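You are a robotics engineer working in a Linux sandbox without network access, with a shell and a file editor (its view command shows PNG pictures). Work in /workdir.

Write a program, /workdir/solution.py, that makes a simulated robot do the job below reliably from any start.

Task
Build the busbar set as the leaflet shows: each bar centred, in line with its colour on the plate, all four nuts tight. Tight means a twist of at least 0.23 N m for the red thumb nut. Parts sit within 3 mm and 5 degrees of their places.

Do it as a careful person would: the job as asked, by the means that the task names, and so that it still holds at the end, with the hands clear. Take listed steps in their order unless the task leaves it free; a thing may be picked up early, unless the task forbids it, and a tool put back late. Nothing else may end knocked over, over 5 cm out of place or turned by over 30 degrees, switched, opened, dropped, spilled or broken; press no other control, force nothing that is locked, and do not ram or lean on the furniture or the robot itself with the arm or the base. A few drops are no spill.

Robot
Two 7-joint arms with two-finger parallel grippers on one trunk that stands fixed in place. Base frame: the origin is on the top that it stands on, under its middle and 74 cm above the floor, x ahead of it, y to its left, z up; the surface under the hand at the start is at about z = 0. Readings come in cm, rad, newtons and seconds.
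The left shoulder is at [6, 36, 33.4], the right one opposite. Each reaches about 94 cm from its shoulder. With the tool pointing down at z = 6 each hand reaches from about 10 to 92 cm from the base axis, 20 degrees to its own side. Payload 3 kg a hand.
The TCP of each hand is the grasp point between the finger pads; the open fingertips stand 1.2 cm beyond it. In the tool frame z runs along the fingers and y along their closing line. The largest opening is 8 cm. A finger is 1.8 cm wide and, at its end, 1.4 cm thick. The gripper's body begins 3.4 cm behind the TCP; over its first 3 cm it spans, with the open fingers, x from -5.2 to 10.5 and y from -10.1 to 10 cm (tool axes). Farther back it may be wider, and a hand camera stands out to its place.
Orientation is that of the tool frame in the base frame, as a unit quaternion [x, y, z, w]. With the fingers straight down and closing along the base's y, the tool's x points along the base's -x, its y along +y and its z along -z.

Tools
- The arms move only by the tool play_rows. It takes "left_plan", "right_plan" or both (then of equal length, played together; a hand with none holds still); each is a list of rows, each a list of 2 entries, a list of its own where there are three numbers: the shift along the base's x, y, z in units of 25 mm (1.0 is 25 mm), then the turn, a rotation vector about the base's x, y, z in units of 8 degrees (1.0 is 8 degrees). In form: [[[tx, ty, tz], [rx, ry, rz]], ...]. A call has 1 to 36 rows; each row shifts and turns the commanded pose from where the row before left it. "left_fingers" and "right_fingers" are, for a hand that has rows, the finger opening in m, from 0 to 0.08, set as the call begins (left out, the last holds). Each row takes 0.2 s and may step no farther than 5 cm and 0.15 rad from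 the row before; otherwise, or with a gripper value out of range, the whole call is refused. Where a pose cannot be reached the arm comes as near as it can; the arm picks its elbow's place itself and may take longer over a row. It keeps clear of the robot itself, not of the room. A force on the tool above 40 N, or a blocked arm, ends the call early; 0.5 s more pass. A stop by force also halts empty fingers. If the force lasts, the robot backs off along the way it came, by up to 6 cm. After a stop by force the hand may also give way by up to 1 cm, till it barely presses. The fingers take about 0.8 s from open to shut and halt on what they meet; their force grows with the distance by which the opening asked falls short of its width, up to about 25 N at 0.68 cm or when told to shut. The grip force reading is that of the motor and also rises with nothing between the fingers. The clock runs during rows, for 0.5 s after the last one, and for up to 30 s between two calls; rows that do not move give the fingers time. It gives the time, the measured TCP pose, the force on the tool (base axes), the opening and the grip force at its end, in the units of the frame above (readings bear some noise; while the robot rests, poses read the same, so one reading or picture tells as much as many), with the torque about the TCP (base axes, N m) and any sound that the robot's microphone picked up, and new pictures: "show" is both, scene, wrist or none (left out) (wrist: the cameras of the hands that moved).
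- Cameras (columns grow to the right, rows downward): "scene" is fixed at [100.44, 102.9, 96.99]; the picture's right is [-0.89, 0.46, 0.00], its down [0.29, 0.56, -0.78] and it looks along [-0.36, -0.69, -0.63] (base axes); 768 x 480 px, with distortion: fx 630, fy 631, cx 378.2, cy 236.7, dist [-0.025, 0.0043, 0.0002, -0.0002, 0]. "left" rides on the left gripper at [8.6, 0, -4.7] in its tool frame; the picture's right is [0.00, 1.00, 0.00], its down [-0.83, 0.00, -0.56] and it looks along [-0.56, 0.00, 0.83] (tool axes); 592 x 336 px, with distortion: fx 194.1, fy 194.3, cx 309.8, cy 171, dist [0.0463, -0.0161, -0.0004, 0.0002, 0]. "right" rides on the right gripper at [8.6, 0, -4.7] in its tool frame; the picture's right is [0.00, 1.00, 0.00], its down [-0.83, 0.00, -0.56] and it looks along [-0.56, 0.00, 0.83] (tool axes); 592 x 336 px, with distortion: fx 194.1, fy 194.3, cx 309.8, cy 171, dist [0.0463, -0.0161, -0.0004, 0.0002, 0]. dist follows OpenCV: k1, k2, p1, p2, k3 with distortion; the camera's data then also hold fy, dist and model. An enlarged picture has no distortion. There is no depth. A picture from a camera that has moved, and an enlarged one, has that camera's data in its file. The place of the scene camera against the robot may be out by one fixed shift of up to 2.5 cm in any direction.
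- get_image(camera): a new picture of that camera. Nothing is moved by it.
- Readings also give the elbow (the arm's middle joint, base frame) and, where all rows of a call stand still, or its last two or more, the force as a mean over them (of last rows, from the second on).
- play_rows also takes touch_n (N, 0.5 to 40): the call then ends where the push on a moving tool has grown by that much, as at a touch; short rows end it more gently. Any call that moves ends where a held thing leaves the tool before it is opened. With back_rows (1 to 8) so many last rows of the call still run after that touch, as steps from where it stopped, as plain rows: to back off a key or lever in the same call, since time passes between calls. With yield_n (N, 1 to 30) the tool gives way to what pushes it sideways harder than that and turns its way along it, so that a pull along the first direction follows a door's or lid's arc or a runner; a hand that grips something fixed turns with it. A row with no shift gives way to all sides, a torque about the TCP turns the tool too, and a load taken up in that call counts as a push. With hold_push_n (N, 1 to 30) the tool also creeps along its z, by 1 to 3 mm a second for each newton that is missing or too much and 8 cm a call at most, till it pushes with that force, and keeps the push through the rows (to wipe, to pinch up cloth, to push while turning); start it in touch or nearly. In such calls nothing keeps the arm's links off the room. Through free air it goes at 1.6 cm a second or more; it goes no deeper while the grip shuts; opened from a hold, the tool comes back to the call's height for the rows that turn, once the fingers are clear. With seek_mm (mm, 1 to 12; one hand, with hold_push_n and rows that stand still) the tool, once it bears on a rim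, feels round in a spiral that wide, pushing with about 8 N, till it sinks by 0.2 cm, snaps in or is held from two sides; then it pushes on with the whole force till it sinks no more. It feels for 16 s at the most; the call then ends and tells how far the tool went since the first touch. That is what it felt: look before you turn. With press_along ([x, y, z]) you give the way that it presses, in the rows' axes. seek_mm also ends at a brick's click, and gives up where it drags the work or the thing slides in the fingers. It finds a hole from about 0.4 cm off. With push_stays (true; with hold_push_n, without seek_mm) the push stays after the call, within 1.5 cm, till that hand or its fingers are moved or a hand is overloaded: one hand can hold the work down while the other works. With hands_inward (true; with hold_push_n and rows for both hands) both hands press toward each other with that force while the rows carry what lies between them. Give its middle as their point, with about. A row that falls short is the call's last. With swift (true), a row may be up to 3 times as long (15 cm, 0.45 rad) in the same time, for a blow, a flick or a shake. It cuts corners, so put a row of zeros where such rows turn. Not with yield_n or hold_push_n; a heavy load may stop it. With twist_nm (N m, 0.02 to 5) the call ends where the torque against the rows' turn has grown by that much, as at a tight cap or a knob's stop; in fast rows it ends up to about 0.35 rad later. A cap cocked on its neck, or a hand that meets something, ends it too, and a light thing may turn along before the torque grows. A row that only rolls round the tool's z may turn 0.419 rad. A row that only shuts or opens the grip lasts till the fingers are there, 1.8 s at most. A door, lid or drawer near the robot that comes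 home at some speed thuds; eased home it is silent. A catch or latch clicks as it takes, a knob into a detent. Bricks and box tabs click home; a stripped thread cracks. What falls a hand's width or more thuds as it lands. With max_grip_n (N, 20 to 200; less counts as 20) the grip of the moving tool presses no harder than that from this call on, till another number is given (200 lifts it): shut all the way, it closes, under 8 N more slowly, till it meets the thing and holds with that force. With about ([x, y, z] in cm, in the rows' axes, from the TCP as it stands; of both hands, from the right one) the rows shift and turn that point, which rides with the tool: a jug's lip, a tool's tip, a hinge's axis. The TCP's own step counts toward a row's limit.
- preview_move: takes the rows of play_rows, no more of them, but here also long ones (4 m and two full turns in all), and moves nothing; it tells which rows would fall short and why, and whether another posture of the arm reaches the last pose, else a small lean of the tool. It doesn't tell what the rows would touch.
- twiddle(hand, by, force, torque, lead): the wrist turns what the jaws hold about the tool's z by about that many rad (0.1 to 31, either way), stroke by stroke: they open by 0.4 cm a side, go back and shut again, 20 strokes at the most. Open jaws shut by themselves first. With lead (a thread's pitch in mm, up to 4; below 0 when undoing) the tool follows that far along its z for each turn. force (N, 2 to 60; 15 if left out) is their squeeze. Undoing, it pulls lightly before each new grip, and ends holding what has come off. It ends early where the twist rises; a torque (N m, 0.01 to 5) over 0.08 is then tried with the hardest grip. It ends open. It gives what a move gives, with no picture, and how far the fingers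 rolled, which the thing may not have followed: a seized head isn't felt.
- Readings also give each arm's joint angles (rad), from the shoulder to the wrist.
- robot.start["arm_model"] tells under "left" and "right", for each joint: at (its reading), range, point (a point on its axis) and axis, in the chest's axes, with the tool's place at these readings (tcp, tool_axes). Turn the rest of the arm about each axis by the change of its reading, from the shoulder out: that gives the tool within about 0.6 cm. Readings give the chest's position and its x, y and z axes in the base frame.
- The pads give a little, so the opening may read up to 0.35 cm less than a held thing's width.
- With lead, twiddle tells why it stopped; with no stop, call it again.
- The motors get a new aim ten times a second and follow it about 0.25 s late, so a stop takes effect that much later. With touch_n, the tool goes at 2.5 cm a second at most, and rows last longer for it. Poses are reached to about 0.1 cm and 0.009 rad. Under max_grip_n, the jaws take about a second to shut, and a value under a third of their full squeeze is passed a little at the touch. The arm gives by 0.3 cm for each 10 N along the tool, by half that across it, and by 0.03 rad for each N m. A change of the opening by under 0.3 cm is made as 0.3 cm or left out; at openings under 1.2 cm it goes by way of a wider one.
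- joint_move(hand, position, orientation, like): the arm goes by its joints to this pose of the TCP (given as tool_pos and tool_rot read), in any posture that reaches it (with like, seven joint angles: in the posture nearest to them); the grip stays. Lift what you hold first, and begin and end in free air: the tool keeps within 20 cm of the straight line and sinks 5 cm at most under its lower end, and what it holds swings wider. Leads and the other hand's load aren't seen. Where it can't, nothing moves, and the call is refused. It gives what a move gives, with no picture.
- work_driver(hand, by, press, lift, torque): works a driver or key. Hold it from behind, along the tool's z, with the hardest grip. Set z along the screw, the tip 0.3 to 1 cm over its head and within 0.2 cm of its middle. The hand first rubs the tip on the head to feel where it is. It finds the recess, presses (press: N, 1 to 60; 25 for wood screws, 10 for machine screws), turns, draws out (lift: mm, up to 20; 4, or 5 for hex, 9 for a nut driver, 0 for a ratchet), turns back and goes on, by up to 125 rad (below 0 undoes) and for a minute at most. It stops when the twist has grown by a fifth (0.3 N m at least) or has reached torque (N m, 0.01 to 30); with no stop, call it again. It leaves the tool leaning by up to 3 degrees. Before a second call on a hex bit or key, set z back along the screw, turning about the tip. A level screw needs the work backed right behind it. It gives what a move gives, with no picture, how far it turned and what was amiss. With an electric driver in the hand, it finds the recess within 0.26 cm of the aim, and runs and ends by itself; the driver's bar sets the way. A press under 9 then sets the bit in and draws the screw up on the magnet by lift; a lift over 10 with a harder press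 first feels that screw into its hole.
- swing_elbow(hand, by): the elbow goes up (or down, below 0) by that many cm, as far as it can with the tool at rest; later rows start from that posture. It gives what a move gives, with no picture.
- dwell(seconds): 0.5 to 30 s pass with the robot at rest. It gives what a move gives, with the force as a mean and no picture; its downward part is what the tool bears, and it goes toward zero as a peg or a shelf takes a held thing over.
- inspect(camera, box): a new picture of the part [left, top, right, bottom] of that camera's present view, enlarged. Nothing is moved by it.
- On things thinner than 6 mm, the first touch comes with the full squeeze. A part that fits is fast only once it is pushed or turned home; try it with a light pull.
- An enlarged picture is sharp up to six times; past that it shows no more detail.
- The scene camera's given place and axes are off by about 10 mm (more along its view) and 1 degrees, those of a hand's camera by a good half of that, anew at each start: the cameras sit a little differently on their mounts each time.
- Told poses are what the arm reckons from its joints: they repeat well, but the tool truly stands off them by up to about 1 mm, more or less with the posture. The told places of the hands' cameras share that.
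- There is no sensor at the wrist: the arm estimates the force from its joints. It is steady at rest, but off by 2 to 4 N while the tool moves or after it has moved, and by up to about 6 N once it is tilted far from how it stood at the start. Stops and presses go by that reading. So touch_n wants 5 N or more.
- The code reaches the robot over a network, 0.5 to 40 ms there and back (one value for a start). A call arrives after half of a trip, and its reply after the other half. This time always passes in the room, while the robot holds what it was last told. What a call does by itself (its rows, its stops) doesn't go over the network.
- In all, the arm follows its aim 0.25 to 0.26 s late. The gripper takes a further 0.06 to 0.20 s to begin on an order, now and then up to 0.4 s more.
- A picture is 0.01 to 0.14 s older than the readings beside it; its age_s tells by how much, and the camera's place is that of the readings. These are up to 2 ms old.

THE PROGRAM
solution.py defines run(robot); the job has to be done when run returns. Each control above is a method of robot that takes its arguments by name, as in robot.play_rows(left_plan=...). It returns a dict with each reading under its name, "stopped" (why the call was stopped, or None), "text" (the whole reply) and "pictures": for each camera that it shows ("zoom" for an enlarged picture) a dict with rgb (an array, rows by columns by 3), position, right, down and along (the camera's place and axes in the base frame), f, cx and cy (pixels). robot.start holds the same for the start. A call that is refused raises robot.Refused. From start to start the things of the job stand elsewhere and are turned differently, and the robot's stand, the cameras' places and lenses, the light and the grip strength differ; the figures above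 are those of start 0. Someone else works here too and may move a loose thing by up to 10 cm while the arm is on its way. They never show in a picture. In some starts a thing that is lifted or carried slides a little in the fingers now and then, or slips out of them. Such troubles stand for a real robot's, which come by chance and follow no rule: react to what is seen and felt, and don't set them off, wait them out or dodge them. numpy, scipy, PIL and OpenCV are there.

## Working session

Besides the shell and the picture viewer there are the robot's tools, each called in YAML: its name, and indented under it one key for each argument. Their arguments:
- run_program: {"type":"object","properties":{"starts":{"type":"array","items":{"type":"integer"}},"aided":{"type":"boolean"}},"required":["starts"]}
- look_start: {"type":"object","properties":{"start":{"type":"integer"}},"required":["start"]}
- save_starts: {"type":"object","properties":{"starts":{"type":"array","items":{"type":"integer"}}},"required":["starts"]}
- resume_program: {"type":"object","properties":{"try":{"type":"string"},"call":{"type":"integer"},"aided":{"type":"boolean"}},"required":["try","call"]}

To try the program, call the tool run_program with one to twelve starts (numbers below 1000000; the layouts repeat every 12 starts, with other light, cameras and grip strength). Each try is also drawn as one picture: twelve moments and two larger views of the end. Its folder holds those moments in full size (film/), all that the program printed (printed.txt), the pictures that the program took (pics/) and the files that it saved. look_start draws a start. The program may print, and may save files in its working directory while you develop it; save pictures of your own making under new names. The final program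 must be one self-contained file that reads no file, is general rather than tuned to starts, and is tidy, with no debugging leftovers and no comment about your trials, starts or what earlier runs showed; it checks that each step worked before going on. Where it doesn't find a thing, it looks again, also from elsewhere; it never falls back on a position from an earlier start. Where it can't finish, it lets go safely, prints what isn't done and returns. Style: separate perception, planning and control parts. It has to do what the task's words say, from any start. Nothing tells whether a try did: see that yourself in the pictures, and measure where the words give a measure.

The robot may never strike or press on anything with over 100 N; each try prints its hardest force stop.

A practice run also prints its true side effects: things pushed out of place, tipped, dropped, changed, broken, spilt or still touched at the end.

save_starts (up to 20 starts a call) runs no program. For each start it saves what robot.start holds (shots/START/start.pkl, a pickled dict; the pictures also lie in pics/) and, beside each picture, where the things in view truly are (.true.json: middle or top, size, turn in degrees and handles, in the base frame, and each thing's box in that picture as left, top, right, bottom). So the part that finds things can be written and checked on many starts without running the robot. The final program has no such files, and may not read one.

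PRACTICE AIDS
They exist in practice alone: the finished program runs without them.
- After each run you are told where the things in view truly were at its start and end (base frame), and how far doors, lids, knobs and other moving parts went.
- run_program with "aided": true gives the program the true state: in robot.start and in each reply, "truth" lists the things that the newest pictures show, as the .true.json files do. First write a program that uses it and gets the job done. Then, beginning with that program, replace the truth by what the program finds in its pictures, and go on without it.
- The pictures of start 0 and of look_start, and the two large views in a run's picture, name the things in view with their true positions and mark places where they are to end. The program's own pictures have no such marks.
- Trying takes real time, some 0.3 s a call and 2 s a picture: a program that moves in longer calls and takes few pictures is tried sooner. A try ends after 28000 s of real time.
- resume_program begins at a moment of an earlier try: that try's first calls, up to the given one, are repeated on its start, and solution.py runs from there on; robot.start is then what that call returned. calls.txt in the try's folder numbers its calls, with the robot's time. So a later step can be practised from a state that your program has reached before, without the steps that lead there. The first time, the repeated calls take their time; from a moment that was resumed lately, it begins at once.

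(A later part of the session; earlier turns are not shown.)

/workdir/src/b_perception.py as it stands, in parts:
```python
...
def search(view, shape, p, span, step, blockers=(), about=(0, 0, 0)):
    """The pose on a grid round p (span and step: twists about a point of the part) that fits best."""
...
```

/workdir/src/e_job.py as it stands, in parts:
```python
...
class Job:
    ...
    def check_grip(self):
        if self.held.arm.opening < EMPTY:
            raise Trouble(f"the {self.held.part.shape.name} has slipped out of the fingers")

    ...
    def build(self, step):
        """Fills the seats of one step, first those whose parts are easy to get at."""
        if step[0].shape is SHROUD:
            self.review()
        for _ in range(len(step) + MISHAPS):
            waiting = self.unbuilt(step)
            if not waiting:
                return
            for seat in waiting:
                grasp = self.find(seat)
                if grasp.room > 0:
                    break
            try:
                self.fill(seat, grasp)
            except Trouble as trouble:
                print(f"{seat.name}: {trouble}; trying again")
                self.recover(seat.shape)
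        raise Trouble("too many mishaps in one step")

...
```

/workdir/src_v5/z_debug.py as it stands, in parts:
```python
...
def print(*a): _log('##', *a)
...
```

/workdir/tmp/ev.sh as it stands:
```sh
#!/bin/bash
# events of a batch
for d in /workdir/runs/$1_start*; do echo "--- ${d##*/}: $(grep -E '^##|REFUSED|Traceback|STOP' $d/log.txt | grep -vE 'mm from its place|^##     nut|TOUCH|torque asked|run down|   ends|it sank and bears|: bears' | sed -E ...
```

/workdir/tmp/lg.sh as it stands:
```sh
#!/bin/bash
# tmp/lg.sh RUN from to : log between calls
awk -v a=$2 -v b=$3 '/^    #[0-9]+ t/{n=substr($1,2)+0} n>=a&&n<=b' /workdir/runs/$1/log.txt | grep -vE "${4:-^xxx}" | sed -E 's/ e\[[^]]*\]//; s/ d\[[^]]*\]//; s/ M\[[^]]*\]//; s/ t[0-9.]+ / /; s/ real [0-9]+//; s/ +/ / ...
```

run_program:
  starts: [30,38,39,40,41,42,43,44]
  aided: true

```text
start 30: the program ran to its end; ended at 2015 s after 1149 calls; force stops 1, the hardest at 40 N; side effects: none; picture: runs/046_start30/film.png
truly, at the start (base frame, cm): brown support middle [66.4, 0.0, 1.3], turned -176.0 degrees; grey clamp middle [45.0, 31.0, 1.0], turned -179.0 degrees; brown support middle [60.7, -0.9, 1.3], turned 176.0 degrees; grey clamp middle [40.0, 26.6, 1.0], turned -177.0 degrees; red busbar middle [46.6, -39.7, 1.8], turned 82.0 degrees; yellow busbar middle [54.9, -40.8, 1.8], turned 82.0 degrees; blue busbar middle [42.4, -39.2, 1.8], turned 82.0 degrees; black busbar middle [50.8, -40.3, 1.8], turned 82.0 degrees; phase barrier middle [38.3, -38.6, 3.1], turned 82.0 degrees; phase barrier middle [34.1, -38.1, 3.1], turned 82.0 degrees; phase barrier middle [30.0, -37.5, 3.1], turned 82.0 degrees; clear shroud middle [59.1, 29.7, 1.2], turned 79.0 degrees; red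 thumb nut middle [56.2, -22.8, 0.8], turned 65.0 degrees; red thumb nut middle [62.0, -20.3, 0.8], turned 69.0 degrees; red thumb nut middle [67.2, 13.1, 0.8], turned 97.0 degrees; red thumb nut middle [62.3, 12.2, 0.8], turned 101.0 degrees
truly, at the end (base frame, cm): brown support middle [45.7, -10.0, 2.6], turned 90.0 degrees; grey clamp middle [45.7, -9.9, 5.3], turned 90.0 degrees; brown support middle [45.7, 7.0, 2.6], turned -90.0 degrees; grey clamp middle [45.7, 7.1, 5.3], turned -90.0 degrees; red busbar middle [40.6, -1.4, 4.1], turned 90.0 degrees; yellow busbar middle [44.0, -1.4, 4.1], turned 90.0 degrees; blue busbar middle [47.4, -1.4, 4.1], turned 90.0 degrees; black busbar middle [50.8, -1.6, 4.1], turned 90.0 degrees; phase barrier middle [49.1, -1.5, 4.0], turned 90.0 degrees; phase barrier middle [45.7, -1.4, 4.0], turned -90.0 degrees; phase barrier middle [42.3, -1.5, 4.0], turned -90.0 degrees; clear shroud middle [45.7, -1.4, 7.5], turned 90.0 degrees; red thumb nut middle [53.2, -10.0, 7.5], turned 49.0 degrees; red thumb nut middle [38.2, -9.9, 7.5], turned 99.0 degrees; red thumb nut middle [38.2, 7.1, 7.5], turned -22.0 degrees; red thumb nut middle [53.2, 7.0, 7.5], turned 96.0 degrees
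## The busbar set is built.
 real 3062

start 38: the program ran to its end; ended at 1485 s after 598 calls; force stops 0; side effects: none; picture: runs/046_start38/film.png
truly, at the start (base frame, cm): brown support middle [65.7, -10.2, 1.3], turned 176.0 degrees; grey clamp middle [48.6, 22.0, 1.0], turned 175.0 degrees; brown support middle [60.4, -10.4, 1.3], turned 172.0 degrees; grey clamp middle [40.7, 26.0, 1.0], turned -169.0 degrees; red busbar middle [38.3, -42.7, 1.8], turned 111.0 degrees; yellow busbar middle [46.2, -39.8, 1.8], turned 111.0 degrees; blue busbar middle [34.4, -44.2, 1.8], turned 111.0 degrees; black busbar middle [42.2, -41.2, 1.8], turned 111.0 degrees; phase barrier middle [30.4, -45.7, 3.1], turned 111.0 degrees; phase barrier middle [26.5, -47.1, 3.1], turned 111.0 degrees; phase barrier middle [22.6, -48.6, 3.1], turned 111.0 degrees; clear shroud middle [62.2, 18.1, 1.2], turned 72.0 degrees; red thumb nut middle [65.9, -25.0, 0.8], turned 76.0 degrees; red thumb nut middle [58.0, -26.4, 0.8], turned 86.0 degrees; red thumb nut middle [67.9, 2.5, 0.8], turned 82.0 degrees; red thumb nut middle [61.7, 1.8, 0.8], turned 76.0 degrees
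truly, at the end (base frame, cm): brown support middle [44.3, -16.8, 2.6], turned 82.0 degrees; grey clamp middle [46.6, 0.0, 5.3], turned -98.0 degrees; brown support middle [46.6, 0.1, 2.6], turned -97.0 degrees; grey clamp middle [44.3, -16.8, 5.3], turned 82.0 degrees; red busbar middle [40.4, -7.8, 4.1], turned 82.0 degrees; yellow busbar middle [43.8, -8.1, 4.1], turned 82.0 degrees; blue busbar middle [47.1, -8.7, 4.1], turned -98.0 degrees; black busbar middle [50.5, -9.1, 4.1], turned 82.0 degrees; phase barrier middle [42.1, -7.9, 4.0], turned -98.0 degrees; phase barrier middle [45.5, -8.4, 4.0], turned 82.0 degrees; phase barrier middle [48.9, -8.8, 4.0], turned 82.0 degrees; clear shroud middle [45.5, -8.4, 7.5], turned 83.0 degrees; red thumb nut middle [51.8, -17.8, 7.6], turned 139.0 degrees; red thumb nut middle [36.9, -15.8, 7.6], turned -122.0 degrees; red thumb nut middle [39.2, 1.0, 7.6], turned 110.0 degrees; red thumb nut middle [54.0, -1.0, 7.6], turned -132.0 degrees
## The busbar set is built.
 real 2119

start 39: the program ran to its end; ended at 1548 s after 574 calls; force stops 0; side effects: none; picture: runs/046_start39/film.png
truly, at the start (base frame, cm): brown support middle [67.3, -0.1, 1.3], turned -174.0 degrees; grey clamp middle [47.3, 35.2, 1.0], turned 168.0 degrees; brown support middle [61.0, 0.3, 1.3], turned 175.0 degrees; grey clamp middle [36.8, 31.4, 1.0], turned -180.0 degrees; red busbar middle [50.4, -33.4, 1.8], turned 104.0 degrees; yellow busbar middle [58.5, -31.3, 1.8], turned 104.0 degrees; blue busbar middle [46.3, -34.4, 1.8], turned 104.0 degrees; black busbar middle [54.5, -32.3, 1.8], turned 104.0 degrees; phase barrier middle [42.2, -35.4, 3.1], turned 104.0 degrees; phase barrier middle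 [38.2, -36.5, 3.1], turned 104.0 degrees; phase barrier middle [34.1, -37.5, 3.1], turned 104.0 degrees; clear shroud middle [62.9, 33.3, 1.2], turned 90.0 degrees; red thumb nut middle [67.2, -16.2, 0.8], turned 94.0 degrees; red thumb nut middle [59.2, -12.3, 0.8], turned 85.0 degrees; red thumb nut middle [67.2, 17.7, 0.8], turned 85.0 degrees; red thumb nut middle [61.6, 15.6, 0.8], turned 79.0 degrees
truly, at the end (base frame, cm): brown support middle [46.3, 11.2, 2.6], turned -94.0 degrees; grey clamp middle [46.3, 11.2, 5.3], turned -94.0 degrees; brown support middle [45.1, -5.8, 2.6], turned 86.0 degrees; grey clamp middle [45.0, -5.8, 5.3], turned -94.0 degrees; red busbar middle [40.6, 3.1, 4.1], turned 86.0 degrees; yellow busbar middle [44.0, 2.9, 4.1], turned 86.0 degrees; blue busbar middle [47.4, 2.6, 4.1], turned 86.0 degrees; black busbar middle [50.8, 2.3, 4.1], turned 86.0 degrees; phase barrier middle [45.7, 2.7, 4.0], turned 86.0 degrees; phase barrier middle [42.3, 3.0, 4.0], turned 86.0 degrees; phase barrier middle [49.1, 2.5, 4.0], turned -94.0 degrees; clear shroud middle [45.7, 2.7, 7.5], turned 86.0 degrees; red thumb nut middle [52.6, -6.3, 7.6], turned -162.0 degrees; red thumb nut middle [37.6, -5.2, 7.6], turned 83.0 degrees; red thumb nut middle [38.8, 11.7, 7.6], turned 118.0 degrees; red thumb nut middle [53.8, 10.7, 7.6], turned -157.0 degrees
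## The busbar set is built.
 real 2170

start 40: the program ran to its end; ended at 1614 s after 620 calls; force stops 0; side effects: none; picture: runs/046_start40/film.png
truly, at the start (base frame, cm): brown support middle [66.0, -3.4, 1.3], turned -179.0 degrees; grey clamp middle [46.0, 30.8, 1.0], turned 171.0 degrees; brown support middle [60.6, -1.7, 1.3], turned -179.0 degrees; grey clamp middle [31.1, 21.6, 1.0], turned 145.0 degrees; red busbar middle [57.7, -35.3, 1.8], turned 87.0 degrees; yellow busbar middle [66.1, -35.8, 1.8], turned 87.0 degrees; blue busbar middle [53.5, -35.1, 1.8], turned 87.0 degrees; black busbar middle [61.9, -35.5, 1.8], turned 87.0 degrees; phase barrier middle [49.3, -34.9, 3.1], turned 87.0 degrees; phase barrier middle [45.1, -34.7, 3.1], turned 87.0 degrees; phase barrier middle [40.9, -34.5, 3.1], turned 87.0 degrees; clear shroud middle [61.0, 27.4, 1.2], turned 86.0 degrees; red thumb nut middle [66.9, -16.6, 0.8], turned 66.0 degrees; red thumb nut middle [61.2, -16.3, 0.8], turned 91.0 degrees; red thumb nut middle [67.2, 11.7, 0.8], turned 90.0 degrees; red thumb nut middle [61.3, 12.5, 0.8], turned 95.0 degrees
truly, at the end (base frame, cm): brown support middle [46.3, -11.2, 2.6], turned 90.0 degrees; grey clamp middle [46.4, -11.1, 5.3], turned 90.0 degrees; brown support middle [46.2, 5.9, 2.6], turned -89.0 degrees; grey clamp middle [46.2, 5.8, 5.3], turned 91.0 degrees; red busbar middle [41.1, -2.6, 4.1], turned 91.0 degrees; yellow busbar middle [44.5, -2.6, 4.1], turned 91.0 degrees; blue busbar middle [48.0, -2.6, 4.1], turned 91.0 degrees; black busbar middle [51.3, -2.5, 4.1], turned 91.0 degrees; phase barrier middle [42.8, -2.7, 4.0], turned 91.0 degrees; phase barrier middle [46.3, -2.6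, 4.0], turned 91.0 degrees; phase barrier middle [49.7, -2.6, 4.0], turned 90.0 degrees; clear shroud middle [46.3, -2.7, 7.5], turned 91.0 degrees; red thumb nut middle [38.8, -11.2, 7.6], turned 176.0 degrees; red thumb nut middle [38.7, 5.8, 7.6], turned -156.0 degrees; red thumb nut middle [53.8, -11.1, 7.6], turned 149.0 degrees; red thumb nut middle [53.7, 5.9, 7.6], turned -99.0 degrees
## The busbar set is built.
 real 2273

start 41: the program ran to its end; ended at 1313 s after 629 calls; force stops 1, the hardest at 42 N; side effects: none; picture: runs/046_start41/film.png
truly, at the start (base frame, cm): brown support middle [65.7, -2.9, 1.3], turned 170.0 degrees; grey clamp middle [42.5, 27.4, 1.0], turned 176.0 degrees; brown support middle [59.2, -2.0, 1.3], turned -177.0 degrees; grey clamp middle [36.0, 31.4, 1.0], turned -177.0 degrees; red busbar middle [50.5, -41.4, 1.8], turned 84.0 degrees; yellow busbar middle [58.9, -42.3, 1.8], turned 84.0 degrees; blue busbar middle [46.4, -41.0, 1.8], turned 84.0 degrees; black busbar middle [54.7, -41.9, 1.8], turned 84.0 degrees; phase barrier middle [42.2, -40.6, 3.1], turned 84.0 degrees; phase barrier middle [38.0, -40.2, 3.1], turned 84.0 degrees; phase barrier middle [33.8, -39.8, 3.1], turned 84.0 degrees; clear shroud middle [55.6, 28.2, 1.2], turned 91.0 degrees; red thumb nut middle [66.1, -20.8, 0.8], turned 111.0 degrees; red thumb nut middle [58.5, -24.0, 0.8], turned 80.0 degrees; red thumb nut middle [67.5, 14.2, 0.8], turned 85.0 degrees; red thumb nut middle [65.9, 9.3, 0.8], turned 91.0 degrees
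truly, at the end (base frame, cm): brown support middle [44.7, -11.9, 2.6], turned 91.0 degrees; grey clamp middle [42.5, 27.4, 1.0], turned 176.0 degrees; brown support middle [44.5, 5.2, 2.6], turned -89.0 degrees; grey clamp middle [36.0, 31.4, 1.0], turned -177.0 degrees; red busbar middle [39.5, -3.5, 4.1], turned 90.0 degrees; yellow busbar middle [42.9, -3.4, 4.1], turned 91.0 degrees; blue busbar middle [46.3, -3.3, 4.1], turned 91.0 degrees; black busbar middle [49.7, -3.3, 4.1], turned 91.0 degrees; phase barrier middle [45.9, -6.3, 5.1], turned 95.0 degrees; phase barrier middle [44.5, -3.2, 4.0], turned 91.0 degrees; phase barrier middle [41.1, -3.5, 4.0], turned -89.0 degrees; clear shroud middle [55.6, 28.2, 1.2], turned 91.0 degrees; red thumb nut middle [66.1, -20.8, 0.8], turned 111.0 degrees; red thumb nut middle [58.5, -24.0, 0.8], turned 80.0 degrees; red thumb nut middle [67.5, 14.2, 0.8], turned 85.0 degrees; red thumb nut middle [65.9, 9.3, 0.8], turned 91.0 degrees
pped: too many mishaps in one step. Not done: barrier 2, barrier 3, right clamp, left clamp, shroud, nut 1, nut 2, nut 3, nut 4, tightening the nuts.
 real 2080

start 42: the program ran to its end; ended at 1711 s after 737 calls; force stops 0; side effects: bb nut3 on the floor; picture: runs/046_start42/film.png
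truly, at the start (base frame, cm): brown support middle [66.4, 0.0, 1.3], turned -176.0 degrees; grey clamp middle [45.0, 31.0, 1.0], turned -179.0 degrees; brown support middle [60.7, -0.9, 1.3], turned 176.0 degrees; grey clamp middle [40.0, 26.6, 1.0], turned -177.0 degrees; red busbar middle [46.6, -39.7, 1.8], turned 82.0 degrees; yellow busbar middle [54.9, -40.8, 1.8], turned 82.0 degrees; blue busbar middle [42.4, -39.2, 1.8], turned 82.0 degrees; black busbar middle [50.8, -40.3, 1.8], turned 82.0 degrees; phase barrier middle [38.3, -38.6, 3.1], turned 82.0 degrees; phase barrier middle [34.1, -38.1, 3.1], turned 82.0 degrees; phase barrier middle [30.0, -37.5, 3.1], turned 82.0 degrees; clear shroud middle [59.1, 29.7, 1.2], turned 79.0 degrees; red thumb nut middle [56.2, -22.8, 0.8], turned 65.0 degrees; red thumb nut middle [62.0, -20.3, 0.8], turned 69.0 degrees; red thumb nut middle [67.2, 13.1, 0.8], turned 97.0 degrees; red thumb nut middle [62.3, 12.2, 0.8], turned 101.0 degrees
truly, at the end (base frame, cm): brown support middle [45.7, 7.0, 2.6], turned -90.0 degrees; grey clamp middle [45.7, -9.9, 5.3], turned 90.0 degrees; brown support middle [45.7, -10.0, 2.6], turned 90.0 degrees; grey clamp middle [45.7, 7.0, 5.3], turned -90.0 degrees; red busbar middle [40.6, -1.4, 4.1], turned 90.0 degrees; yellow busbar middle [44.0, -1.4, 4.1], turned 90.0 degrees; blue busbar middle [47.4, -1.4, 4.1], turned 90.0 degrees; black busbar middle [50.8, -1.4, 4.1], turned 90.0 degrees; phase barrier middle [49.1, -1.4, 4.0], turned 90.0 degrees; phase barrier middle [45.7, -1.5, 4.0], turned -90.0 degrees; phase barrier middle [42.3, -1.4, 4.0], turned -90.0 degrees; clear shroud middle [45.7, -1.4, 7.5], turned 90.0 degrees; red thumb nut middle [38.2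, -9.9, 7.6], turned 177.0 degrees; red thumb nut middle [53.2, -10.0, 7.6], turned 146.0 degrees; red thumb nut middle [152.7, -251.4, -72.5], turned -80.0 degrees; red thumb nut middle [53.2, 7.0, 7.6], turned 177.0 degrees
## Stopped: no nut was found. Not done: nut 4, tightening the nuts.
 real 2400

start 43: the program ran to its end; ended at 1537 s after 613 calls; force stops 0; side effects: none; picture: runs/046_start43/film.png
truly, at the start (base frame, cm): brown support middle [66.2, -9.7, 1.3], turned 175.0 degrees; grey clamp middle [46.8, 22.9, 1.0], turned 178.0 degrees; brown support middle [61.3, -6.2, 1.3], turned 178.0 degrees; grey clamp middle [39.9, 27.1, 1.0], turned 161.0 degrees; red busbar middle [49.5, -39.0, 1.8], turned 81.0 degrees; yellow busbar middle [57.8, -40.4, 1.8], turned 81.0 degrees; blue busbar middle [45.3, -38.4, 1.8], turned 81.0 degrees; black busbar middle [53.6, -39.7, 1.8], turned 81.0 degrees; phase barrier middle [41.2, -37.7, 3.1], turned 81.0 degrees; phase barrier middle [37.0, -37.0, 3.1], turned 81.0 degrees; phase barrier middle [32.9, -36.3, 3.1], turned 81.0 degrees; clear shroud middle [65.1, 24.7, 1.2], turned 84.0 degrees; red thumb nut middle [65.5, -26.4, 0.8], turned 59.0 degrees; red thumb nut middle [59.0, -22.0, 0.8], turned 78.0 degrees; red thumb nut middle [68.9, 6.1, 0.8], turned 117.0 degrees; red thumb nut middle [62.4, 7.3, 0.8], turned 82.0 degrees
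truly, at the end (base frame, cm): brown support middle [45.2, -14.6, 2.6], turned 84.0 degrees; grey clamp middle [46.9, 2.3, 5.3], turned -95.0 degrees; brown support middle [46.9, 2.3, 2.6], turned -96.0 degrees; grey clamp middle [45.2, -14.6, 5.3], turned 84.0 degrees; red busbar middle [41.0, -5.6, 4.1], turned 84.0 degrees; yellow busbar middle [44.4, -6.0, 4.1], turned 84.0 degrees; blue busbar middle [47.8, -6.2, 4.1], turned 84.0 degrees; black busbar middle [51.1, -6.6, 4.1], turned 84.0 degrees; phase barrier middle [46.0, -6.2, 4.0], turned 84.0 degrees; phase barrier middle [49.4, -6.6, 4.0], turned -96.0 degrees; phase barrier middle [42.6, -5.8, 4.0], turned -96.0 degrees; clear shroud middle [46.0, -6.1, 7.5], turned 84.0 degrees; red thumb nut middle [52.6, -15.4, 7.6], turned -55.0 degrees; red thumb nut middle [37.7, -13.9, 7.6], turned 81.0 degrees; red thumb nut middle [39.4, 3.0, 7.6], turned 148.0 degrees; red thumb nut middle [54.3, 1.6, 7.6], turned 171.0 degrees
## The busbar set is built.
 real 2181

start 44: the program ran to its end; ended at 1698 s after 743 calls; force stops 0; side effects: bb nut2 on the floor; picture: runs/046_start44/film.png
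truly, at the start (base frame, cm): brown support middle [65.1, -8.8, 1.3], turned 176.0 degrees; grey clamp middle [47.6, 29.2, 1.0], turned 164.0 degrees; brown support middle [60.2, -7.1, 1.3], turned 174.0 degrees; grey clamp middle [39.7, 27.5, 1.0], turned 168.0 degrees; red busbar middle [55.3, -43.1, 1.8], turned 89.0 degrees; yellow busbar middle [63.7, -43.3, 1.8], turned 89.0 degrees; blue busbar middle [51.1, -43.0, 1.8], turned 89.0 degrees; black busbar middle [59.5, -43.2, 1.8], turned 89.0 degrees; phase barrier middle [46.9, -42.9, 3.1], turned 89.0 degrees; phase barrier middle [42.7, -42.8, 3.1], turned 89.0 degrees; phase barrier middle [38.5, -42.7, 3.1], turned 89.0 degrees; clear shroud middle [61.9, 23.3, 1.2], turned 85.0 degrees; red thumb nut middle [63.6, -24.5, 0.8], turned 109.0 degrees; red thumb nut middle [59.0, -20.7, 0.8], turned 85.0 degrees; red thumb nut middle [67.1, 5.1, 0.8], turned 64.0 degrees; red thumb nut middle [61.0, 5.4, 0.8], turned 84.0 degrees
truly, at the end (base frame, cm): brown support middle [44.6, -14.2, 2.6], turned 85.0 degrees; grey clamp middle [44.6, -14.2, 5.3], turned 85.0 degrees; brown support middle [46.0, 2.7, 2.6], turned 85.0 degrees; grey clamp middle [46.0, 2.7, 5.3], turned -95.0 degrees; red busbar middle [40.3, -5.3, 4.1], turned 85.0 degrees; yellow busbar middle [43.7, -5.6, 4.1], turned 85.0 degrees; blue busbar middle [47.1, -5.8, 4.1], turned 85.0 degrees; black busbar middle [50.4, -6.0, 4.1], turned 85.0 degrees; phase barrier middle [42.0, -5.5, 4.0], turned 85.0 degrees; phase barrier middle [45.4, -5.7, 4.0], turned 86.0 degrees; phase barrier middle [48.8, -6.0, 4.0], turned 85.0 degrees; clear shroud middle [45.3, -5.8, 7.5], turned 85.0 degrees; red thumb nut middle [37.2, -13.6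, 7.6], turned -157.0 degrees; red thumb nut middle [146.4, -142.6, -72.5], turned 70.0 degrees; red thumb nut middle [52.1, -14.8, 7.6], turned 114.0 degrees; red thumb nut middle [53.5, 2.1, 7.6], turned -154.0 degrees
## Stopped: no nut was found. Not done: nut 4, tightening the nuts.
 real 2323
```

```bash
cd /workdir; tmp/ev.sh 046 30 | sed 's/; trying again//g; s/ has slipped out of the fingers/ SLIP/g'
```

```text
--- 046_start30: #769 r (53.46,-9.50,8.31) : the force on the tool passed its limit at 40 N (the readings are from after the stop) ;The busbar set is built.;
--- 046_start38: #102 r (46.06,-38.55,12.03) : the held thing left the tool ;yellow bar: the yellow bar SLIP;EMULATED any barrier 1;barrier 1: the barrier SLIP;EMULATED any shroud;shroud: the shroud SLIP;The busbar set is built.;
--- 046_start39: EMULATED any left support;left support: the support SLIP;EMULATED any yellow bar;yellow bar: the yellow bar SLIP;EMULATED any black bar;black bar: the black bar SLIP;EMULATED any right clamp;right clamp: the clamp SLIP;EMULATED any shroud;shroud: the shroud SLIP;The busbar set is built.;
--- 046_start40: left support: the support left the fingers no room and was drawn aside;EMULATED any blue bar;blue bar: the blue bar SLIP;EMULATED any right clamp;right clamp: the clamp SLIP;EMULATED any left clamp;left clamp: the clamp SLIP;EMULATED any nut 2;nut 2: the nut SLIP;nut 4: the nut left the fingers no room and was drawn aside;#574 r (41.00,5.57,11.59) : the held thing left the tool ;nut 4: the nut SLIP;The busbar set is built.;
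--- 046_start41: EMULATED any right support;right support: the support SLIP;EMULATED any left support;left support: the support SLIP;EMULATED any barrier 1;barrier 1: the barrier SLIP;EMULATED any barrier 2;barrier 2: the barrier SLIP;#359 r (44.43,-3.19,7.43) : the force on the tool passed its limit at 42 N (the readings are from after the stop) ['the right tool;barrier 2: the barrier 2 is not in its place;barrier 2: the barrier 2 is not in its place;barrier 2: the barrier 2 is not in its place;barrier 2: the barrier 2 is not in its place;barrier 2: the fingers met something on their way to the barrier;barrier 3: the fingers met something on their way to the barrier;barrier 3: the fingers met something on their way to the barrier;barrier 2: the fingers met something on their way to the barrier;barrier 3: the fingers met something on their way to the barrier;barrier 3: the fingers met something on their way to the barrier;Stopped: too many mishaps in one step. Not done: barrier 2, barrier 3, right clamp, left clamp, shroud, nut 1, nut 2, nut 3, nut 4;
--- 046_start42: EMULATED any red bar;red bar: the red bar SLIP;EMULATED any blue bar;blue bar: the blue bar SLIP;EMULATED any black bar;black bar: the black bar SLIP;EMULATED any left clamp;left clamp: the clamp SLIP;EMULATED any nut 1;nut 1: the nut SLIP;#568 l (66.32,12.72,11.56) : the held thing left the tool ;EMULATED any nut 4;nut 4: the nut SLIP;Stopped: no nut was found. Not done: nut 4, tightening the nuts.;
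--- 046_start43: EMULATED any red bar;red bar: the red bar SLIP;EMULATED any yellow bar;yellow bar: the yellow bar SLIP;EMULATED any blue bar;blue bar: the blue bar SLIP;EMULATED any black bar;black bar: the black bar SLIP;EMULATED any barrier 2;barrier 2: the barrier SLIP;EMULATED any shroud;shroud: the shroud SLIP;EMULATED any nut 3;nut 3: the nut SLIP;The busbar set is built.;
--- 046_start44: EMULATED any left support;left support: the support SLIP;EMULATED any yellow bar;yellow bar: the yellow bar SLIP;EMULATED any black bar;black bar: the black bar SLIP;EMULATED any barrier 2;barrier 2: the barrier SLIP;EMULATED any barrier 3;barrier 3: the barrier SLIP;EMULATED any right clamp;right clamp: the clamp SLIP;EMULATED any left clamp;left clamp: the clamp SLIP;EMULATED any shroud;shroud: the shroud SLIP;#511 l (58.92,17.77,11.84) : the held thing left the tool ;shroud: the shroud SLIP;Stopped: no nut was found. Not done: nut 4, tightening the nuts.;
```

```bash
cd /workdir && tmp/lg.sh 046_start41 322 392 'fit jig|view|look_at_held|make_room|> approach|> release|> confirm|> measure|> recover|> search_round' | cut -c1-150 | awk '!(/w8.0|w7.9/)' | head -90
```

```text
 #322 r (44.42,-3.33,14.74|90.40,-0.32,0.16) w0.81 F[-0.3 1.8 -1.4] 
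 #323 r (44.42,-3.33,14.74|90.40,-0.32,0.16) w0.81 F[-0.3 1.8 -1.4] 
 #324 r (44.42,-3.33,14.73|90.40,-0.16,0.16) w0.00 F[-0.3 1.8 -1.4] 
## EMULATED any barrier 2
 > insert call 324 barrier 2
## barrier 2: the barrier has slipped out of the fingers; trying again
 fallen (44.40,-3.23,1.80|90.71,0.09,5.16) q0.95 c1.00 s0.94
 fallen (41.01,-3.04,5.87|90.24,3.61,47.01) q0.55 c0.54 s0.79
 fallen (41.68,-3.54,-3.74|90.75,-0.00,-0.00) q0.00 c0.00 s0.00
 fallen (44.37,-3.20,1.82|90.70,0.25,5.37) q0.92 c1.00 s0.94
 fallen (41.53,-3.70,-3.03|90.01,-0.04,-0.02) q0.55 c1.00 s0.42
===== fill call 336 barrier 2 right (37.90,-40.09,0.78|84.30,-0.01,0.23) hold[0. 0. 4.65] open1.60 room0.30
 fit barrier (37.81,-40.40,0.90|84.36,-0.09,-0.00) q1.00 c1.00 s1.00
 fit barrier (37.67,-41.80,0.72|84.37,0.07,-0.00) q0.85 c0.91 s1.00
 fit barrier (38.01,-38.42,0.81|84.28,0.00,-0.00) q0.79 c0.91 s1.00
 #339 r (37.89,-40.41,15.92|84.49,0.09,0.24) w1.61 F[-2. 1.8 -0.9] 
 #340 r (37.76,-40.43,7.62|84.49,-0.17,-0.15) w1.61 F[-1.4 0.2 -0.3] 
 fit barrier (37.85,-40.13,0.78|84.35,-0.01,0.10) q0.88 c1.00 s1.00
 > take call 341 right (37.85,-40.13,0.78|84.35,-0.01,0.10) hold[0. 0. 4.65] open1.60 room0.30
 #342 r (37.85,-40.13,7.64|84.49,-0.17,-0.15) w1.61 F[-0.7 2.5 0.3] 
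 #343 r (37.94,-40.05,5.39|84.09,0.01,0.16) w1.61 F[-1.6 0. -2.4] 
 #344 r (37.94,-40.05,5.39|84.09,0.01,0.16) w0.19 F[-1.6 0.2 -2. ] 
 TRUTH phase barrier (37.9, -40.2, 5.6) 84.0 0
 #345 r (37.88,-40.05,7.90|84.09,0.01,0.16) w0.19 F[-1.3 0.3 -1.5] 
 > insert call 345 barrier 2
 TRUTH phase barrier (44.4, -3.4, 12.0) 91.0 0
 #346 r (44.42,-3.30,14.62|90.89,0.00,-0.16) w0.19 F[-2.3 1.5 -0.5] 
 fit barrier (44.36,-3.33,9.51|91.48,-12.31,-0.32) q0.66 c0.88 s0.77
 fit barrier (44.34,-3.43,10.02|90.93,-0.35,-0.30) q0.89 c0.88 s0.82
 hold (0.17,-0.08,4.60|-0.04,0.34,0.26)
 TRUTH phase barrier (44.7, -3.3, 4.0) 91.0 7
 TRUTH phase barrier (44.5, -3.3, 6.4) 91.0 1
 #348 r (44.53,-3.19,9.05|90.65,0.24,0.57) w0.19 F[-3. 0.5 -1.2] 
 > align call 348 
 fit barrier (44.43,-2.81,4.36|90.67,-7.45,0.40) q0.62 c0.88 s0.77
 fit barrier (44.41,-3.33,4.42|90.41,-0.10,0.52) q0.78 c1.00 s0.82
 hold (0.16,-0.09,4.62|0.18,0.38,0.13)
 TRUTH phase barrier (44.5, -3.3, 6.5) 91.0 1
 #350 r (44.53,-3.19,9.14|90.65,0.24,0.41) w0.19 F[-2.8 1.8 -0.4] 
 fit barrier (44.41,-3.12,4.75|90.41,-4.92,0.26) q0.75 c0.89 s0.78
 fit barrier (44.41,-3.33,4.54|90.43,-0.34,0.45) q0.82 c1.00 s0.82
 hold (0.18,-0.09,4.62|0.17,0.56,0.01)
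 TRUTH phase barrier (44.4, -3.3, 4.9) 91.0 2
 #352 r (44.40,-3.20,7.59|90.65,0.40,0.08) w0.22 F[-3.1 1.2 0.5] STOP stopped in row 8 : TOUCH 
 TRUTH phase barrier (44.3, -3.1, 4.9) 91.0 3
 #353 r (44.41,-2.97,7.53|91.62,0.16,0.49) w0.22 F[-4.3 -1.8 6.9] ['the right tool went since the first touch: [-0.07, 0.22, -0.05]']
 TRUTH phase barrier (44.4, -3.0, 4.9) 91.0 3
 #354 r (44.43,-2.87,7.47|91.95,0.16,0.16) w0.22 F[-6.2 -2.7 8.6] ['the right tool went since the first touch: [0.01, 0.11, -0.06]']
 TRUTH phase barrier (44.4, -2.9, 6.5) 92.0 2
 #355 r (44.40,-2.78,9.05|92.27,0.24,0.41) w0.22 F[-2.3 0.9 -0.8] 
 TRUTH phase barrier (44.5, -3.4, 6.6) 91.0 1
 #356 r (44.50,-3.26,9.09|90.97,0.81,-0.16) w0.19 F[-2.9 1.4 -1.5] 
 > align call 356 
 fit barrier (44.40,-3.24,4.70|90.60,-4.98,-0.12) q0.70 c0.89 s0.77
 fit barrier (44.39,-3.42,4.49|90.64,0.33,0.28) q0.83 c1.00 s0.82
 hold (0.13,-0.08,4.60|0.29,0.38,-0.39)
 TRUTH phase barrier (44.4, -3.3, 5.0) 91.0 2
 #358 r (44.42,-3.20,7.51|90.89,0.65,0.01) w0.22 F[-4. 1.2 -1.4] STOP stopped in row 8 : TOUCH 
 TRUTH phase barrier (44.7, -3.4, 4.0) 91.0 7
 #359 r (44.43,-3.19,7.43|90.65,0.56,0.41) w0.22 F[-4.3 0.4 1.3] STOP stopped in row 3 : the force on the tool passed its limit at 42 N (the readings 
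 TRUTH phase barrier (44.6, -3.7, 4.0) 90.0 2
 TRUTH phase barrier (44.3, -3.6, 5.0) 90.0 1
 #360 r (44.28,-3.44,7.41|89.84,0.24,-0.08) w0.22 F[-2.9 3.2 5.1] ['the right tool went since the first touch: [-0.16, -0.3, -0.02]', 'stops so far: 1
 TRUTH phase barrier (44.7, -3.7, 4.0) 91.0 5
 TRUTH phase barrier (44.4, -3.6, 4.9) 90.0 6
 #361 r (44.26,-3.45,7.41|89.84,0.32,-0.00) w1.30 F[-2.1 2.6 -1.7] ['stops so far: 1, the hardest at 42 N']
 #362 r (44.16,-3.63,10.01|90.41,0.65,0.33) w1.30 F[-1.2 0.8 0.5] ['stops so far: 1, the hardest at 42 N']
 fit barrier (44.38,-3.49,1.89|90.79,0.02,0.30) q0.44 c0.92 s1.00
## ends [-0.18 -0.12] 0.44 0.92
## barrier 2: the barrier 2 is not in its place; trying again
 fallen (44.09,-3.49,2.71|90.55,0.05,6.32) q0.91 c1.00 s1.00
 fallen (41.41,-3.84,-2.85|90.89,-0.01,-0.00) q1.00 c0.28 s0.07
 fallen (44.11,-3.51,2.80|90.55,0.15,6.16) q0.87 c1.00 s1.00
 fallen (41.41,-2.31,-2.85|90.83,0.01,-0.01) q0.92 c0.00 s0.00
===== fill call 378 barrier 2 right (44.11,-3.51,2.80|90.55,0.15,6.16) hold[0. 0. 4.65] open1.60 room0.30
 #379 r (44.84,-3.53,16.02|90.42,0.22,5.92) w1.61 F[-2. 2.5 -0.9] ['stops so far: 1, the hardest at 42 N']
 #380 r (44.85,-3.48,9.36|90.49,0.13,6.32) w1.61 F[-2.1 -1. -1.6] ['stops so far: 1, the hardest at 42 N']
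 fit barrier (44.13,-3.71,2.82|90.50,0.29,6.03) q0.91 c1.00 s0.94
 > take call 381 right (44.13,-3.71,2.82|90.50,0.29,6.03) hold[0. 0. 4.65] open1.60 room0.30
 #382 r (44.77,-3.68,9.35|90.51,0.46,5.84) w1.61 F[-1.3 1.7 -0.6] ['stops so far: 1, the hardest at 42 N']
 #383 r (44.63,-3.71,7.48|90.51,0.46,6.00) w1.61 F[-1.8 1. 0.3] ['stops so far: 1, the hardest at 42 N']
 TRUTH phase barrier (44.4, -3.6, 4.9) 90.0 5
 #384 r (44.63,-3.71,7.48|90.51,0.46,6.00) w0.19 F[-1.8 1.1 0.8] ['stops so far: 1, the hardest at 42 N']
 TRUTH phase barrier (44.4, -3.6, 7.0) 90.0 6
 #385 r (44.64,-3.70,9.98|90.51,0.46,6.00) w0.15 F[-2.3 0.1 -2. ] ['stops so far: 1, the hardest at 42 N']
 > insert call 385 barrier 2
 TRUTH phase barrier (44.5, -3.2, 11.7) 91.0 1
 #386 r (44.42,-3.40,14.68|90.49,-0.16,0.32) w0.15 F[ 0.9 3.5 -0.8] ['stops so far: 1, the hardest at 42 N']
 TRUTH phase barrier (44.4, -3.2, 11.7) 91.0 1
 fit barrier (44.33,-3.06,9.45|90.55,-11.40,0.19) q0.59 c0.88 s0.74
```

```bash
cd /workdir && tmp/lg.sh 046_start42 562 574 'fit jig|view|look_at_held|make_room|> ' | cut -c1-140; echo; tmp/lg.sh 046_start44 485 530 | grep -E "TRUTH|##|STOP|take" | cut -c1-140; tmp/lg.sh 046_start30 766 771 | cut -c1-120
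```

```text
 #562 l (67.31,13.03,7.15|-60.00,0.00,0.00) w4.16 F[-0.8 0.8 -1.7] 
 fit nut (67.30,13.02,-0.03|-60.00,-0.01,0.01) q0.92 c0.88 s1.00
 #564 l (67.30,13.04,7.15|-60.00,0.00,0.00) w4.16 F[-0.8 0.9 -1.7] 
 #565 l (67.23,13.04,1.54|-60.00,0.00,0.00) w4.16 F[-0.2 1.4 0.5] 
 #566 l (67.23,13.04,1.52|-60.00,0.00,0.00) w2.90 F[-0.1 1.5 0.7] 
 TRUTH red thumb nut (67.2, 13.1, 3.3) 103.0 0
 #567 l (67.22,13.03,4.02|-60.00,0.00,0.00) w2.87 F[-0.3 0.6 -1.8] 
 TRUTH red thumb nut (82.0, 13.1, -23.9) -86.0 108
 #568 l (66.32,12.72,11.56|-63.50,-0.06,-0.10) w0.00 F[ 0.4 1.1 -2.5] STOP stopped in row 4 : the held thing left the tool 
 TRUTH red thumb nut (136.5, -63.3, -72.5) -85.0 90
 #569 l (60.17,11.31,11.57|-86.11,-0.32,-0.01) w0.59 F[-0.3 1.1 0. ] ['heard: thud, thud']
 TRUTH red thumb nut (140.7, -112.2, -72.5) 95.0 90
 #570 l (60.14,11.29,11.56|-85.87,-0.32,-0.17) w0.59 F[-1. 1.6 -0.8] 
 TRUTH red thumb nut (143.7, -148.2, -72.5) -85.0 90
 #571 l (60.14,11.28,11.56|-85.87,-0.01,0.16) w0.00 F[-1.1 0.5 -1. ] 
## EMULATED any nut 4
## nut 4: the nut has slipped out of the fingers; trying again
 TRUTH red thumb nut (152.7, -251.8, -72.5) -80.0 90
 #572 l (61.14,20.23,18.94|-0.16,19.70,-0.26) w7.99 F[-0.7 -0.7 -0.2] 
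 TRUTH red thumb nut (152.7, -251.4, -72.5) -80.0 90
 #574 l (61.17,2.28,19.05|-0.10,20.04,0.10) w7.99 F[ 0.9 1.5 -0.4] 

 TRUTH clear shroud (61.9, 23.4, 11.2) 85.0 0
 TRUTH clear shroud (61.9, 23.1, 1.2) 85.0 0
## EMULATED any shroud
## shroud: the shroud has slipped out of the fingers; trying again
 > take call 506 left (62.02,23.05,-0.04|-95.53,-0.12,0.11) hold[0. 0. 1.9] open2.90 room0.30
 TRUTH clear shroud (61.9, 23.1, 1.2) 84.0 0
 TRUTH clear shroud (61.9, 23.1, 3.8) 84.0 0
 TRUTH clear shroud (61.5, 22.5, 1.2) 85.0 0
 #511 l (58.92,17.77,11.84|-95.51,-0.40,0.10) w0.00 F[ 0.7 -1.5 0.3] STOP stopped in row 6 : the held thing left the tool 
## shroud: the shroud has slipped out of the fingers; trying again
 > take call 528 left (61.59,22.48,-0.03|-95.45,-0.14,0.10) hold[0. 0. 1.9] open2.90 room0.30
 #766 r (53.31,-9.43,8.30|83.03,0.29,-0.50) w2.86 F[31.7 15.8 -3.1] 
 TRUTH red thumb nut (53.2, -10.0, 7.5) 90.0 0
 #767 r (53.35,-9.43,8.31|75.46,0.15,-0.75) w2.86 F[32.6 13.3 -4.6] 
 TRUTH red thumb nut (53.2, -10.0, 7.5) 83.0 0
 #768 r (53.41,-9.47,8.30|68.08,0.13,-0.60) w2.86 F[32.4 13.9 -4. ] 
 TRUTH red thumb nut (53.2, -10.0, 7.5) 75.0 0
 #769 r (53.46,-9.50,8.31|60.67,0.03,-0.51) w2.86 F[ 4.1 -0.8 0.6] STOP stopped in row 1 : the force on the tool passed 
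 TRUTH red thumb nut (53.2, -10.0, 7.5) 68.0 0
 #770 r (53.51,-9.53,8.30|53.39,0.05,-0.62) w2.86 F[ 2.2 -1.6 0.5] ['stops so far: 1, the hardest at 40 N']
 TRUTH red thumb nut (53.2, -10.0, 7.5) 61.0 0
 #771 r (53.58,-9.58,8.29|46.05,0.01,-0.62) w2.86 F[ 4.4 -3.1 -1.7] ['stops so far: 1, the hardest at 40 N']
 TRUTH red thumb nut (53.2, -10.0, 7.5) 53.0 0
```

```bash
cd /workdir && tmp/lg.sh 046_start30 748 765 TRUTH | cut -c1-110; echo; grep -n "TRUTH red thumb" runs/046_start44/log.txt | awk 'NR>4' | grep -vE ", [78]\.[0-9]\)" | head -12 | cut -c1-100; python3 - <<'E'
import re,glob,numpy as np
for d in sorted(glob.glob('/workdir/runs/04[26]_start*')):
    on=False;F=[]
    for l in open(d+'/log.txt'):
        if '> tighten_all' in l:on=True
        m=re.search(r'^ +#\d+ .* F\[([^]]*)\]',l)
        if on and m:F.append(np.linalg.norm(np.array(m[1].split(),float)))
    if F: print(d[-11:],len(F),np.percentile(F,[50,90,99,100]).round())
E
```

```text
 #748 r (53.41,-9.81,8.25|29.91,-0.35,-0.45) w2.86 F[27.1 6.3 -4.2] 
 #749 r (53.42,-9.84,8.24|22.60,-0.27,-0.40) w2.86 F[25.9 3.6 -3.3] 
 #750 r (53.43,-9.85,8.24|15.18,-0.30,-0.39) w2.86 F[27. 2.8 -2.7] 
 #751 r (53.43,-9.88,8.24|7.34,-0.21,-0.24) w2.86 F[26.5 2.1 -3.4] 
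 #752 r (53.44,-9.88,8.23|7.45,-0.21,-0.36) w4.47 F[ 1.8 -0.2 -1.1] 
 #753 r (52.40,-9.85,8.22|7.91,0.80,0.06) w4.47 F[ 3. -1.7 -1.9] 
 view 162 right f369 sight_nut
 fit nut (53.20,-9.90,6.63|0.09,0.22,0.19) q0.91 c0.88 s1.00
## nut 3 [ 0.15 0.14 0.08 0.03 -0.03 0.15 0.16 0.09 0.09 0.01 0.01 0.03 0.07 0.01] -0.04 0.15 35.0 18.8
 #755 r (52.40,-9.82,8.21|22.84,0.81,0.05) w4.47 F[ 1. -0.4 0. ] 
 #756 r (52.41,-9.84,8.22|37.92,0.72,0.01) w4.47 F[ 3. 0. -1.3] 
 #757 r (52.39,-9.80,8.23|52.72,0.82,-0.11) w4.47 F[ 1.3 0.4 -1.5] 
 #758 r (52.40,-9.88,8.25|67.82,0.80,-0.16) w4.49 F[ 3.1 -2.1 -0.1] 
 #759 r (52.43,-9.87,8.26|82.78,0.87,-0.30) w4.51 F[ 6.6 -1.6 -0.5] 
 #760 r (52.42,-9.85,8.27|97.86,0.92,-0.34) w4.49 F[ 2.6 -0.9 -0.8] 
 #761 r (52.37,-9.82,8.21|112.75,0.60,-0.13) w4.47 F[3.8 1.6 0.7] 
 #762 r (53.04,-9.48,8.32|112.84,0.54,-0.63) w2.86 F[23.8 12.5 -0.6] 
 #763 r (53.10,-9.44,8.30|105.52,0.48,-0.51) w2.86 F[23.6 11.2 -1.1] 
 #764 r (53.15,-9.43,8.29|98.02,0.52,-0.45) w2.86 F[27.1 15.6 -1.2] 
 #765 r (53.23,-9.42,8.31|90.40,0.49,-0.65) w2.86 F[29.2 12.4 -3.2] 

390:        TRUTH red thumb nut (148.5, -19.0, -72.1) 130.0 147
392:        TRUTH red thumb nut (181.2, -44.6, -72.5) 70.0 90
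394:        TRUTH red thumb nut (172.2, -69.7, -72.5) 70.0 90
401:        TRUTH red thumb nut (148.8, -135.8, -72.5) -110.0 90
404:        TRUTH red thumb nut (146.4, -142.6, -72.5) 70.0 90
1323:        TRUTH red thumb nut (60.9, 5.4, 0.8) 84.0 0
1325:        TRUTH red thumb nut (60.9, 5.4, 3.3) 84.0 0
1328:        TRUTH red thumb nut (53.5, 2.1, 10.9) 139.0 0
1335:        TRUTH red thumb nut (53.5, 2.1, 9.3) 139.0 0
1373:        TRUTH red thumb nut (63.7, -24.5, 0.8) 109.0 0
1375:        TRUTH red thumb nut (63.7, -24.4, 3.4) 109.0 0
1378:        TRUTH red thumb nut (37.2, -13.7, 10.9) 134.0 0
042_start25 759 [1. 4. 5. 8.]
042_start27 771 [ 2.  5. 22. 27.]
042_start28 739 [2. 4. 6. 8.]
042_start32 700 [ 3.  7. 14. 19.]
042_start33 817 [2. 4. 7. 9.]
042_start36 711 [ 2.  5. 12. 16.]
042_start37 887 [ 2.  5. 11. 13.]
046_start30 663 [ 4. 10. 28. 36.]
```

```bash
cd /workdir && tmp/lg.sh 046_start30 676 742 'TRUTH|view|##' | cut -c1-90 | awk '{w=$4; k=substr(w,1,2); if(k!=pk||/fit|>/){if(prev&&!pp)print prev; print; pp=1; nx=1} else if(nx){print; nx=0; pp=1} else pp=0; prev=$0; pk=k}'; echo; sed -n 372,392p runs/046_start44/log.txt | grep -vE "view|fit " | cut -c1-110
```

```text
 #676 r (53.32,-9.94,8.18|7.91,0.15,-0.45) w2.93 F[ 8.8 2.5 -0.3] 
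 #677 r (53.32,-9.93,8.17|8.02,0.15,-0.45) w4.51 F[ 3. 0.5 -0.4] 
 #678 r (53.07,-9.87,8.30|7.45,-0.02,0.34) w4.51 F[ 1.8 0.9 -0.9] 
 fit nut (53.21,-9.93,6.75|0.09,0.35,0.46) q0.92 c0.88 s1.00
 #680 r (53.08,-9.85,8.32|22.26,-0.04,0.22) w4.51 F[ 2.4 0.7 -0.6] 
 #681 r (53.07,-9.83,8.32|37.45,-0.07,0.22) w4.51 F[ 0.9 0.4 -0.9] 
 #686 r (53.10,-9.83,8.36|112.43,0.00,0.41) w4.51 F[ 2.4 0.6 -1. ] 
 #687 r (53.20,-9.81,8.35|112.43,0.00,0.41) w2.86 F[6. 2.2 0.8] 
 #688 r (53.21,-9.80,8.35|104.95,-0.06,0.48) w2.86 F[5.6 1.8 0.7] 
 #701 r (53.37,-9.91,8.31|7.00,-0.04,0.69) w2.86 F[12. -0.2 1.5] 
 #702 r (53.36,-9.91,8.30|6.99,-0.16,0.68) w4.47 F[2.8 1.4 1.3] 
 #703 r (52.91,-9.85,8.25|7.91,0.25,-0.33) w4.47 F[2.1 1.2 0.6] 
 fit nut (53.21,-9.91,6.72|0.09,0.22,0.22) q0.94 c0.88 s1.00
 #705 r (52.90,-9.75,8.26|23.07,0.09,-0.45) w4.47 F[ 0.7 1. -0.9] 
 #706 r (52.89,-9.83,8.24|37.81,0.15,-0.43) w4.47 F[ 2.3 -0.6 0.6] 
 #711 r (52.98,-9.86,8.23|112.68,0.41,-0.41) w4.47 F[ 0.8 -1.6 0.2] 
 #712 r (53.13,-9.71,8.30|112.59,0.44,-0.57) w2.93 F[10.1 3.3 -0.7] 
 #713 r (53.16,-9.70,8.30|105.53,0.25,-0.62) w2.93 F[9.7 5. 0.8] 
 #726 r (53.47,-9.89,8.24|7.80,-0.13,0.22) w2.93 F[20.8 -0.5 -1.2] 
 #727 r (53.47,-9.89,8.24|7.80,-0.14,0.34) w4.51 F[ 2.9 -0.1 -1.1] 
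 #728 r (52.60,-9.81,8.20|7.79,0.72,-0.41) w4.51 F[ 3.3 -0.4 1.5] 
 fit nut (53.20,-9.92,6.68|0.09,0.23,0.31) q0.90 c0.87 s1.00
 #730 r (52.63,-9.84,8.21|22.48,0.67,-0.45) w4.51 F[ 2.3 0.3 -0.3] 
 #731 r (52.62,-9.82,8.22|37.56,0.55,-0.54) w4.51 F[ 2. -0.1 -0.8] 
 #736 r (52.59,-9.83,8.21|112.84,0.51,-0.48) w4.51 F[ 1.1 0.2 -2.4] 
 #737 r (53.13,-9.72,8.28|112.68,0.48,-0.73) w2.86 F[16.6 4. -0.7] 
 #738 r (53.16,-9.71,8.28|105.27,0.43,-0.76) w2.86 F[19. 5.4 0.1] 

  > approach call 125 real 354 right (63.79,-43.37,0.76|88.63,0.04,-0.14) hold[0.  0.  1.9] open1.80 room0.30
    #126 t233.9 r (63.81,-43.37,16.01|88.77,14.22,-0.07) w7.98 F[0.9 1.  1.5] M[-0.31  0.25 -0.04]   
    #128 t236.6 r (63.72,-43.32,16.02|88.87,-0.16,0.00) w1.83 F[ 0.1 -0.2  0.4] M[-0.17  0.12 -0.05]   
    #129 t240.8 r (63.70,-43.39,7.19|88.38,-0.16,0.00) w1.83 F[1.2 0.1 1.4] M[-0.07  0.19  0.12]   
  > take call 130 real 367 right (63.71,-43.34,0.78|88.59,-0.03,-0.00) hold[0.  0.  1.9] open1.80 room0.30
    #131 t241.8 r (63.79,-43.34,7.20|88.87,-0.08,-0.08) w1.83 F[ 0.6  0.6 -0.4] M[-0.13  0.14  0.02]   
    #132 t244.9 r (63.75,-43.33,2.68|88.87,-0.16,0.00) w1.83 F[1.7 2.2 1.6] M[-0.26  0.14  0.09]   
    #133 t246.1 r (63.74,-43.33,2.68|88.70,-0.16,0.00) w0.48 F[1.9 2.1 1.5] M[-0.16  0.19  0.09]   
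        TRUTH yellow busbar (63.7, -43.3, 4.3) 89.0 0
    #134 t247.6 r (63.75,-43.35,5.15|88.87,-0.16,0.00) w0.48 F[ 0.8  1.1 -1.7] M[-0.24  0.14 -0.21]   
        TRUTH yellow busbar (57.3, -31.4, 11.0) 88.0 0
    #135 t249.4 r (57.39,-31.34,11.87|87.57,-0.16,0.00) w0.48 F[ 1.6  0.2 -2.2] M[-0.12  0.23 -0.14]   
        TRUTH yellow busbar (53.2, -31.2, 2.5) 111.0 2
        TRUTH red thumb nut (148.5, -19.0, -72.1) 130.0 147
    #136 t250.6 r (51.86,-21.00,11.93|86.60,-0.09,-0.24) w1.07 F[2.3 0.  1.7] M[-0.04  0.14 -0.04]   ['heard: 
        TRUTH red thumb nut (181.2, -44.6, -72.5) 70.0 90
```

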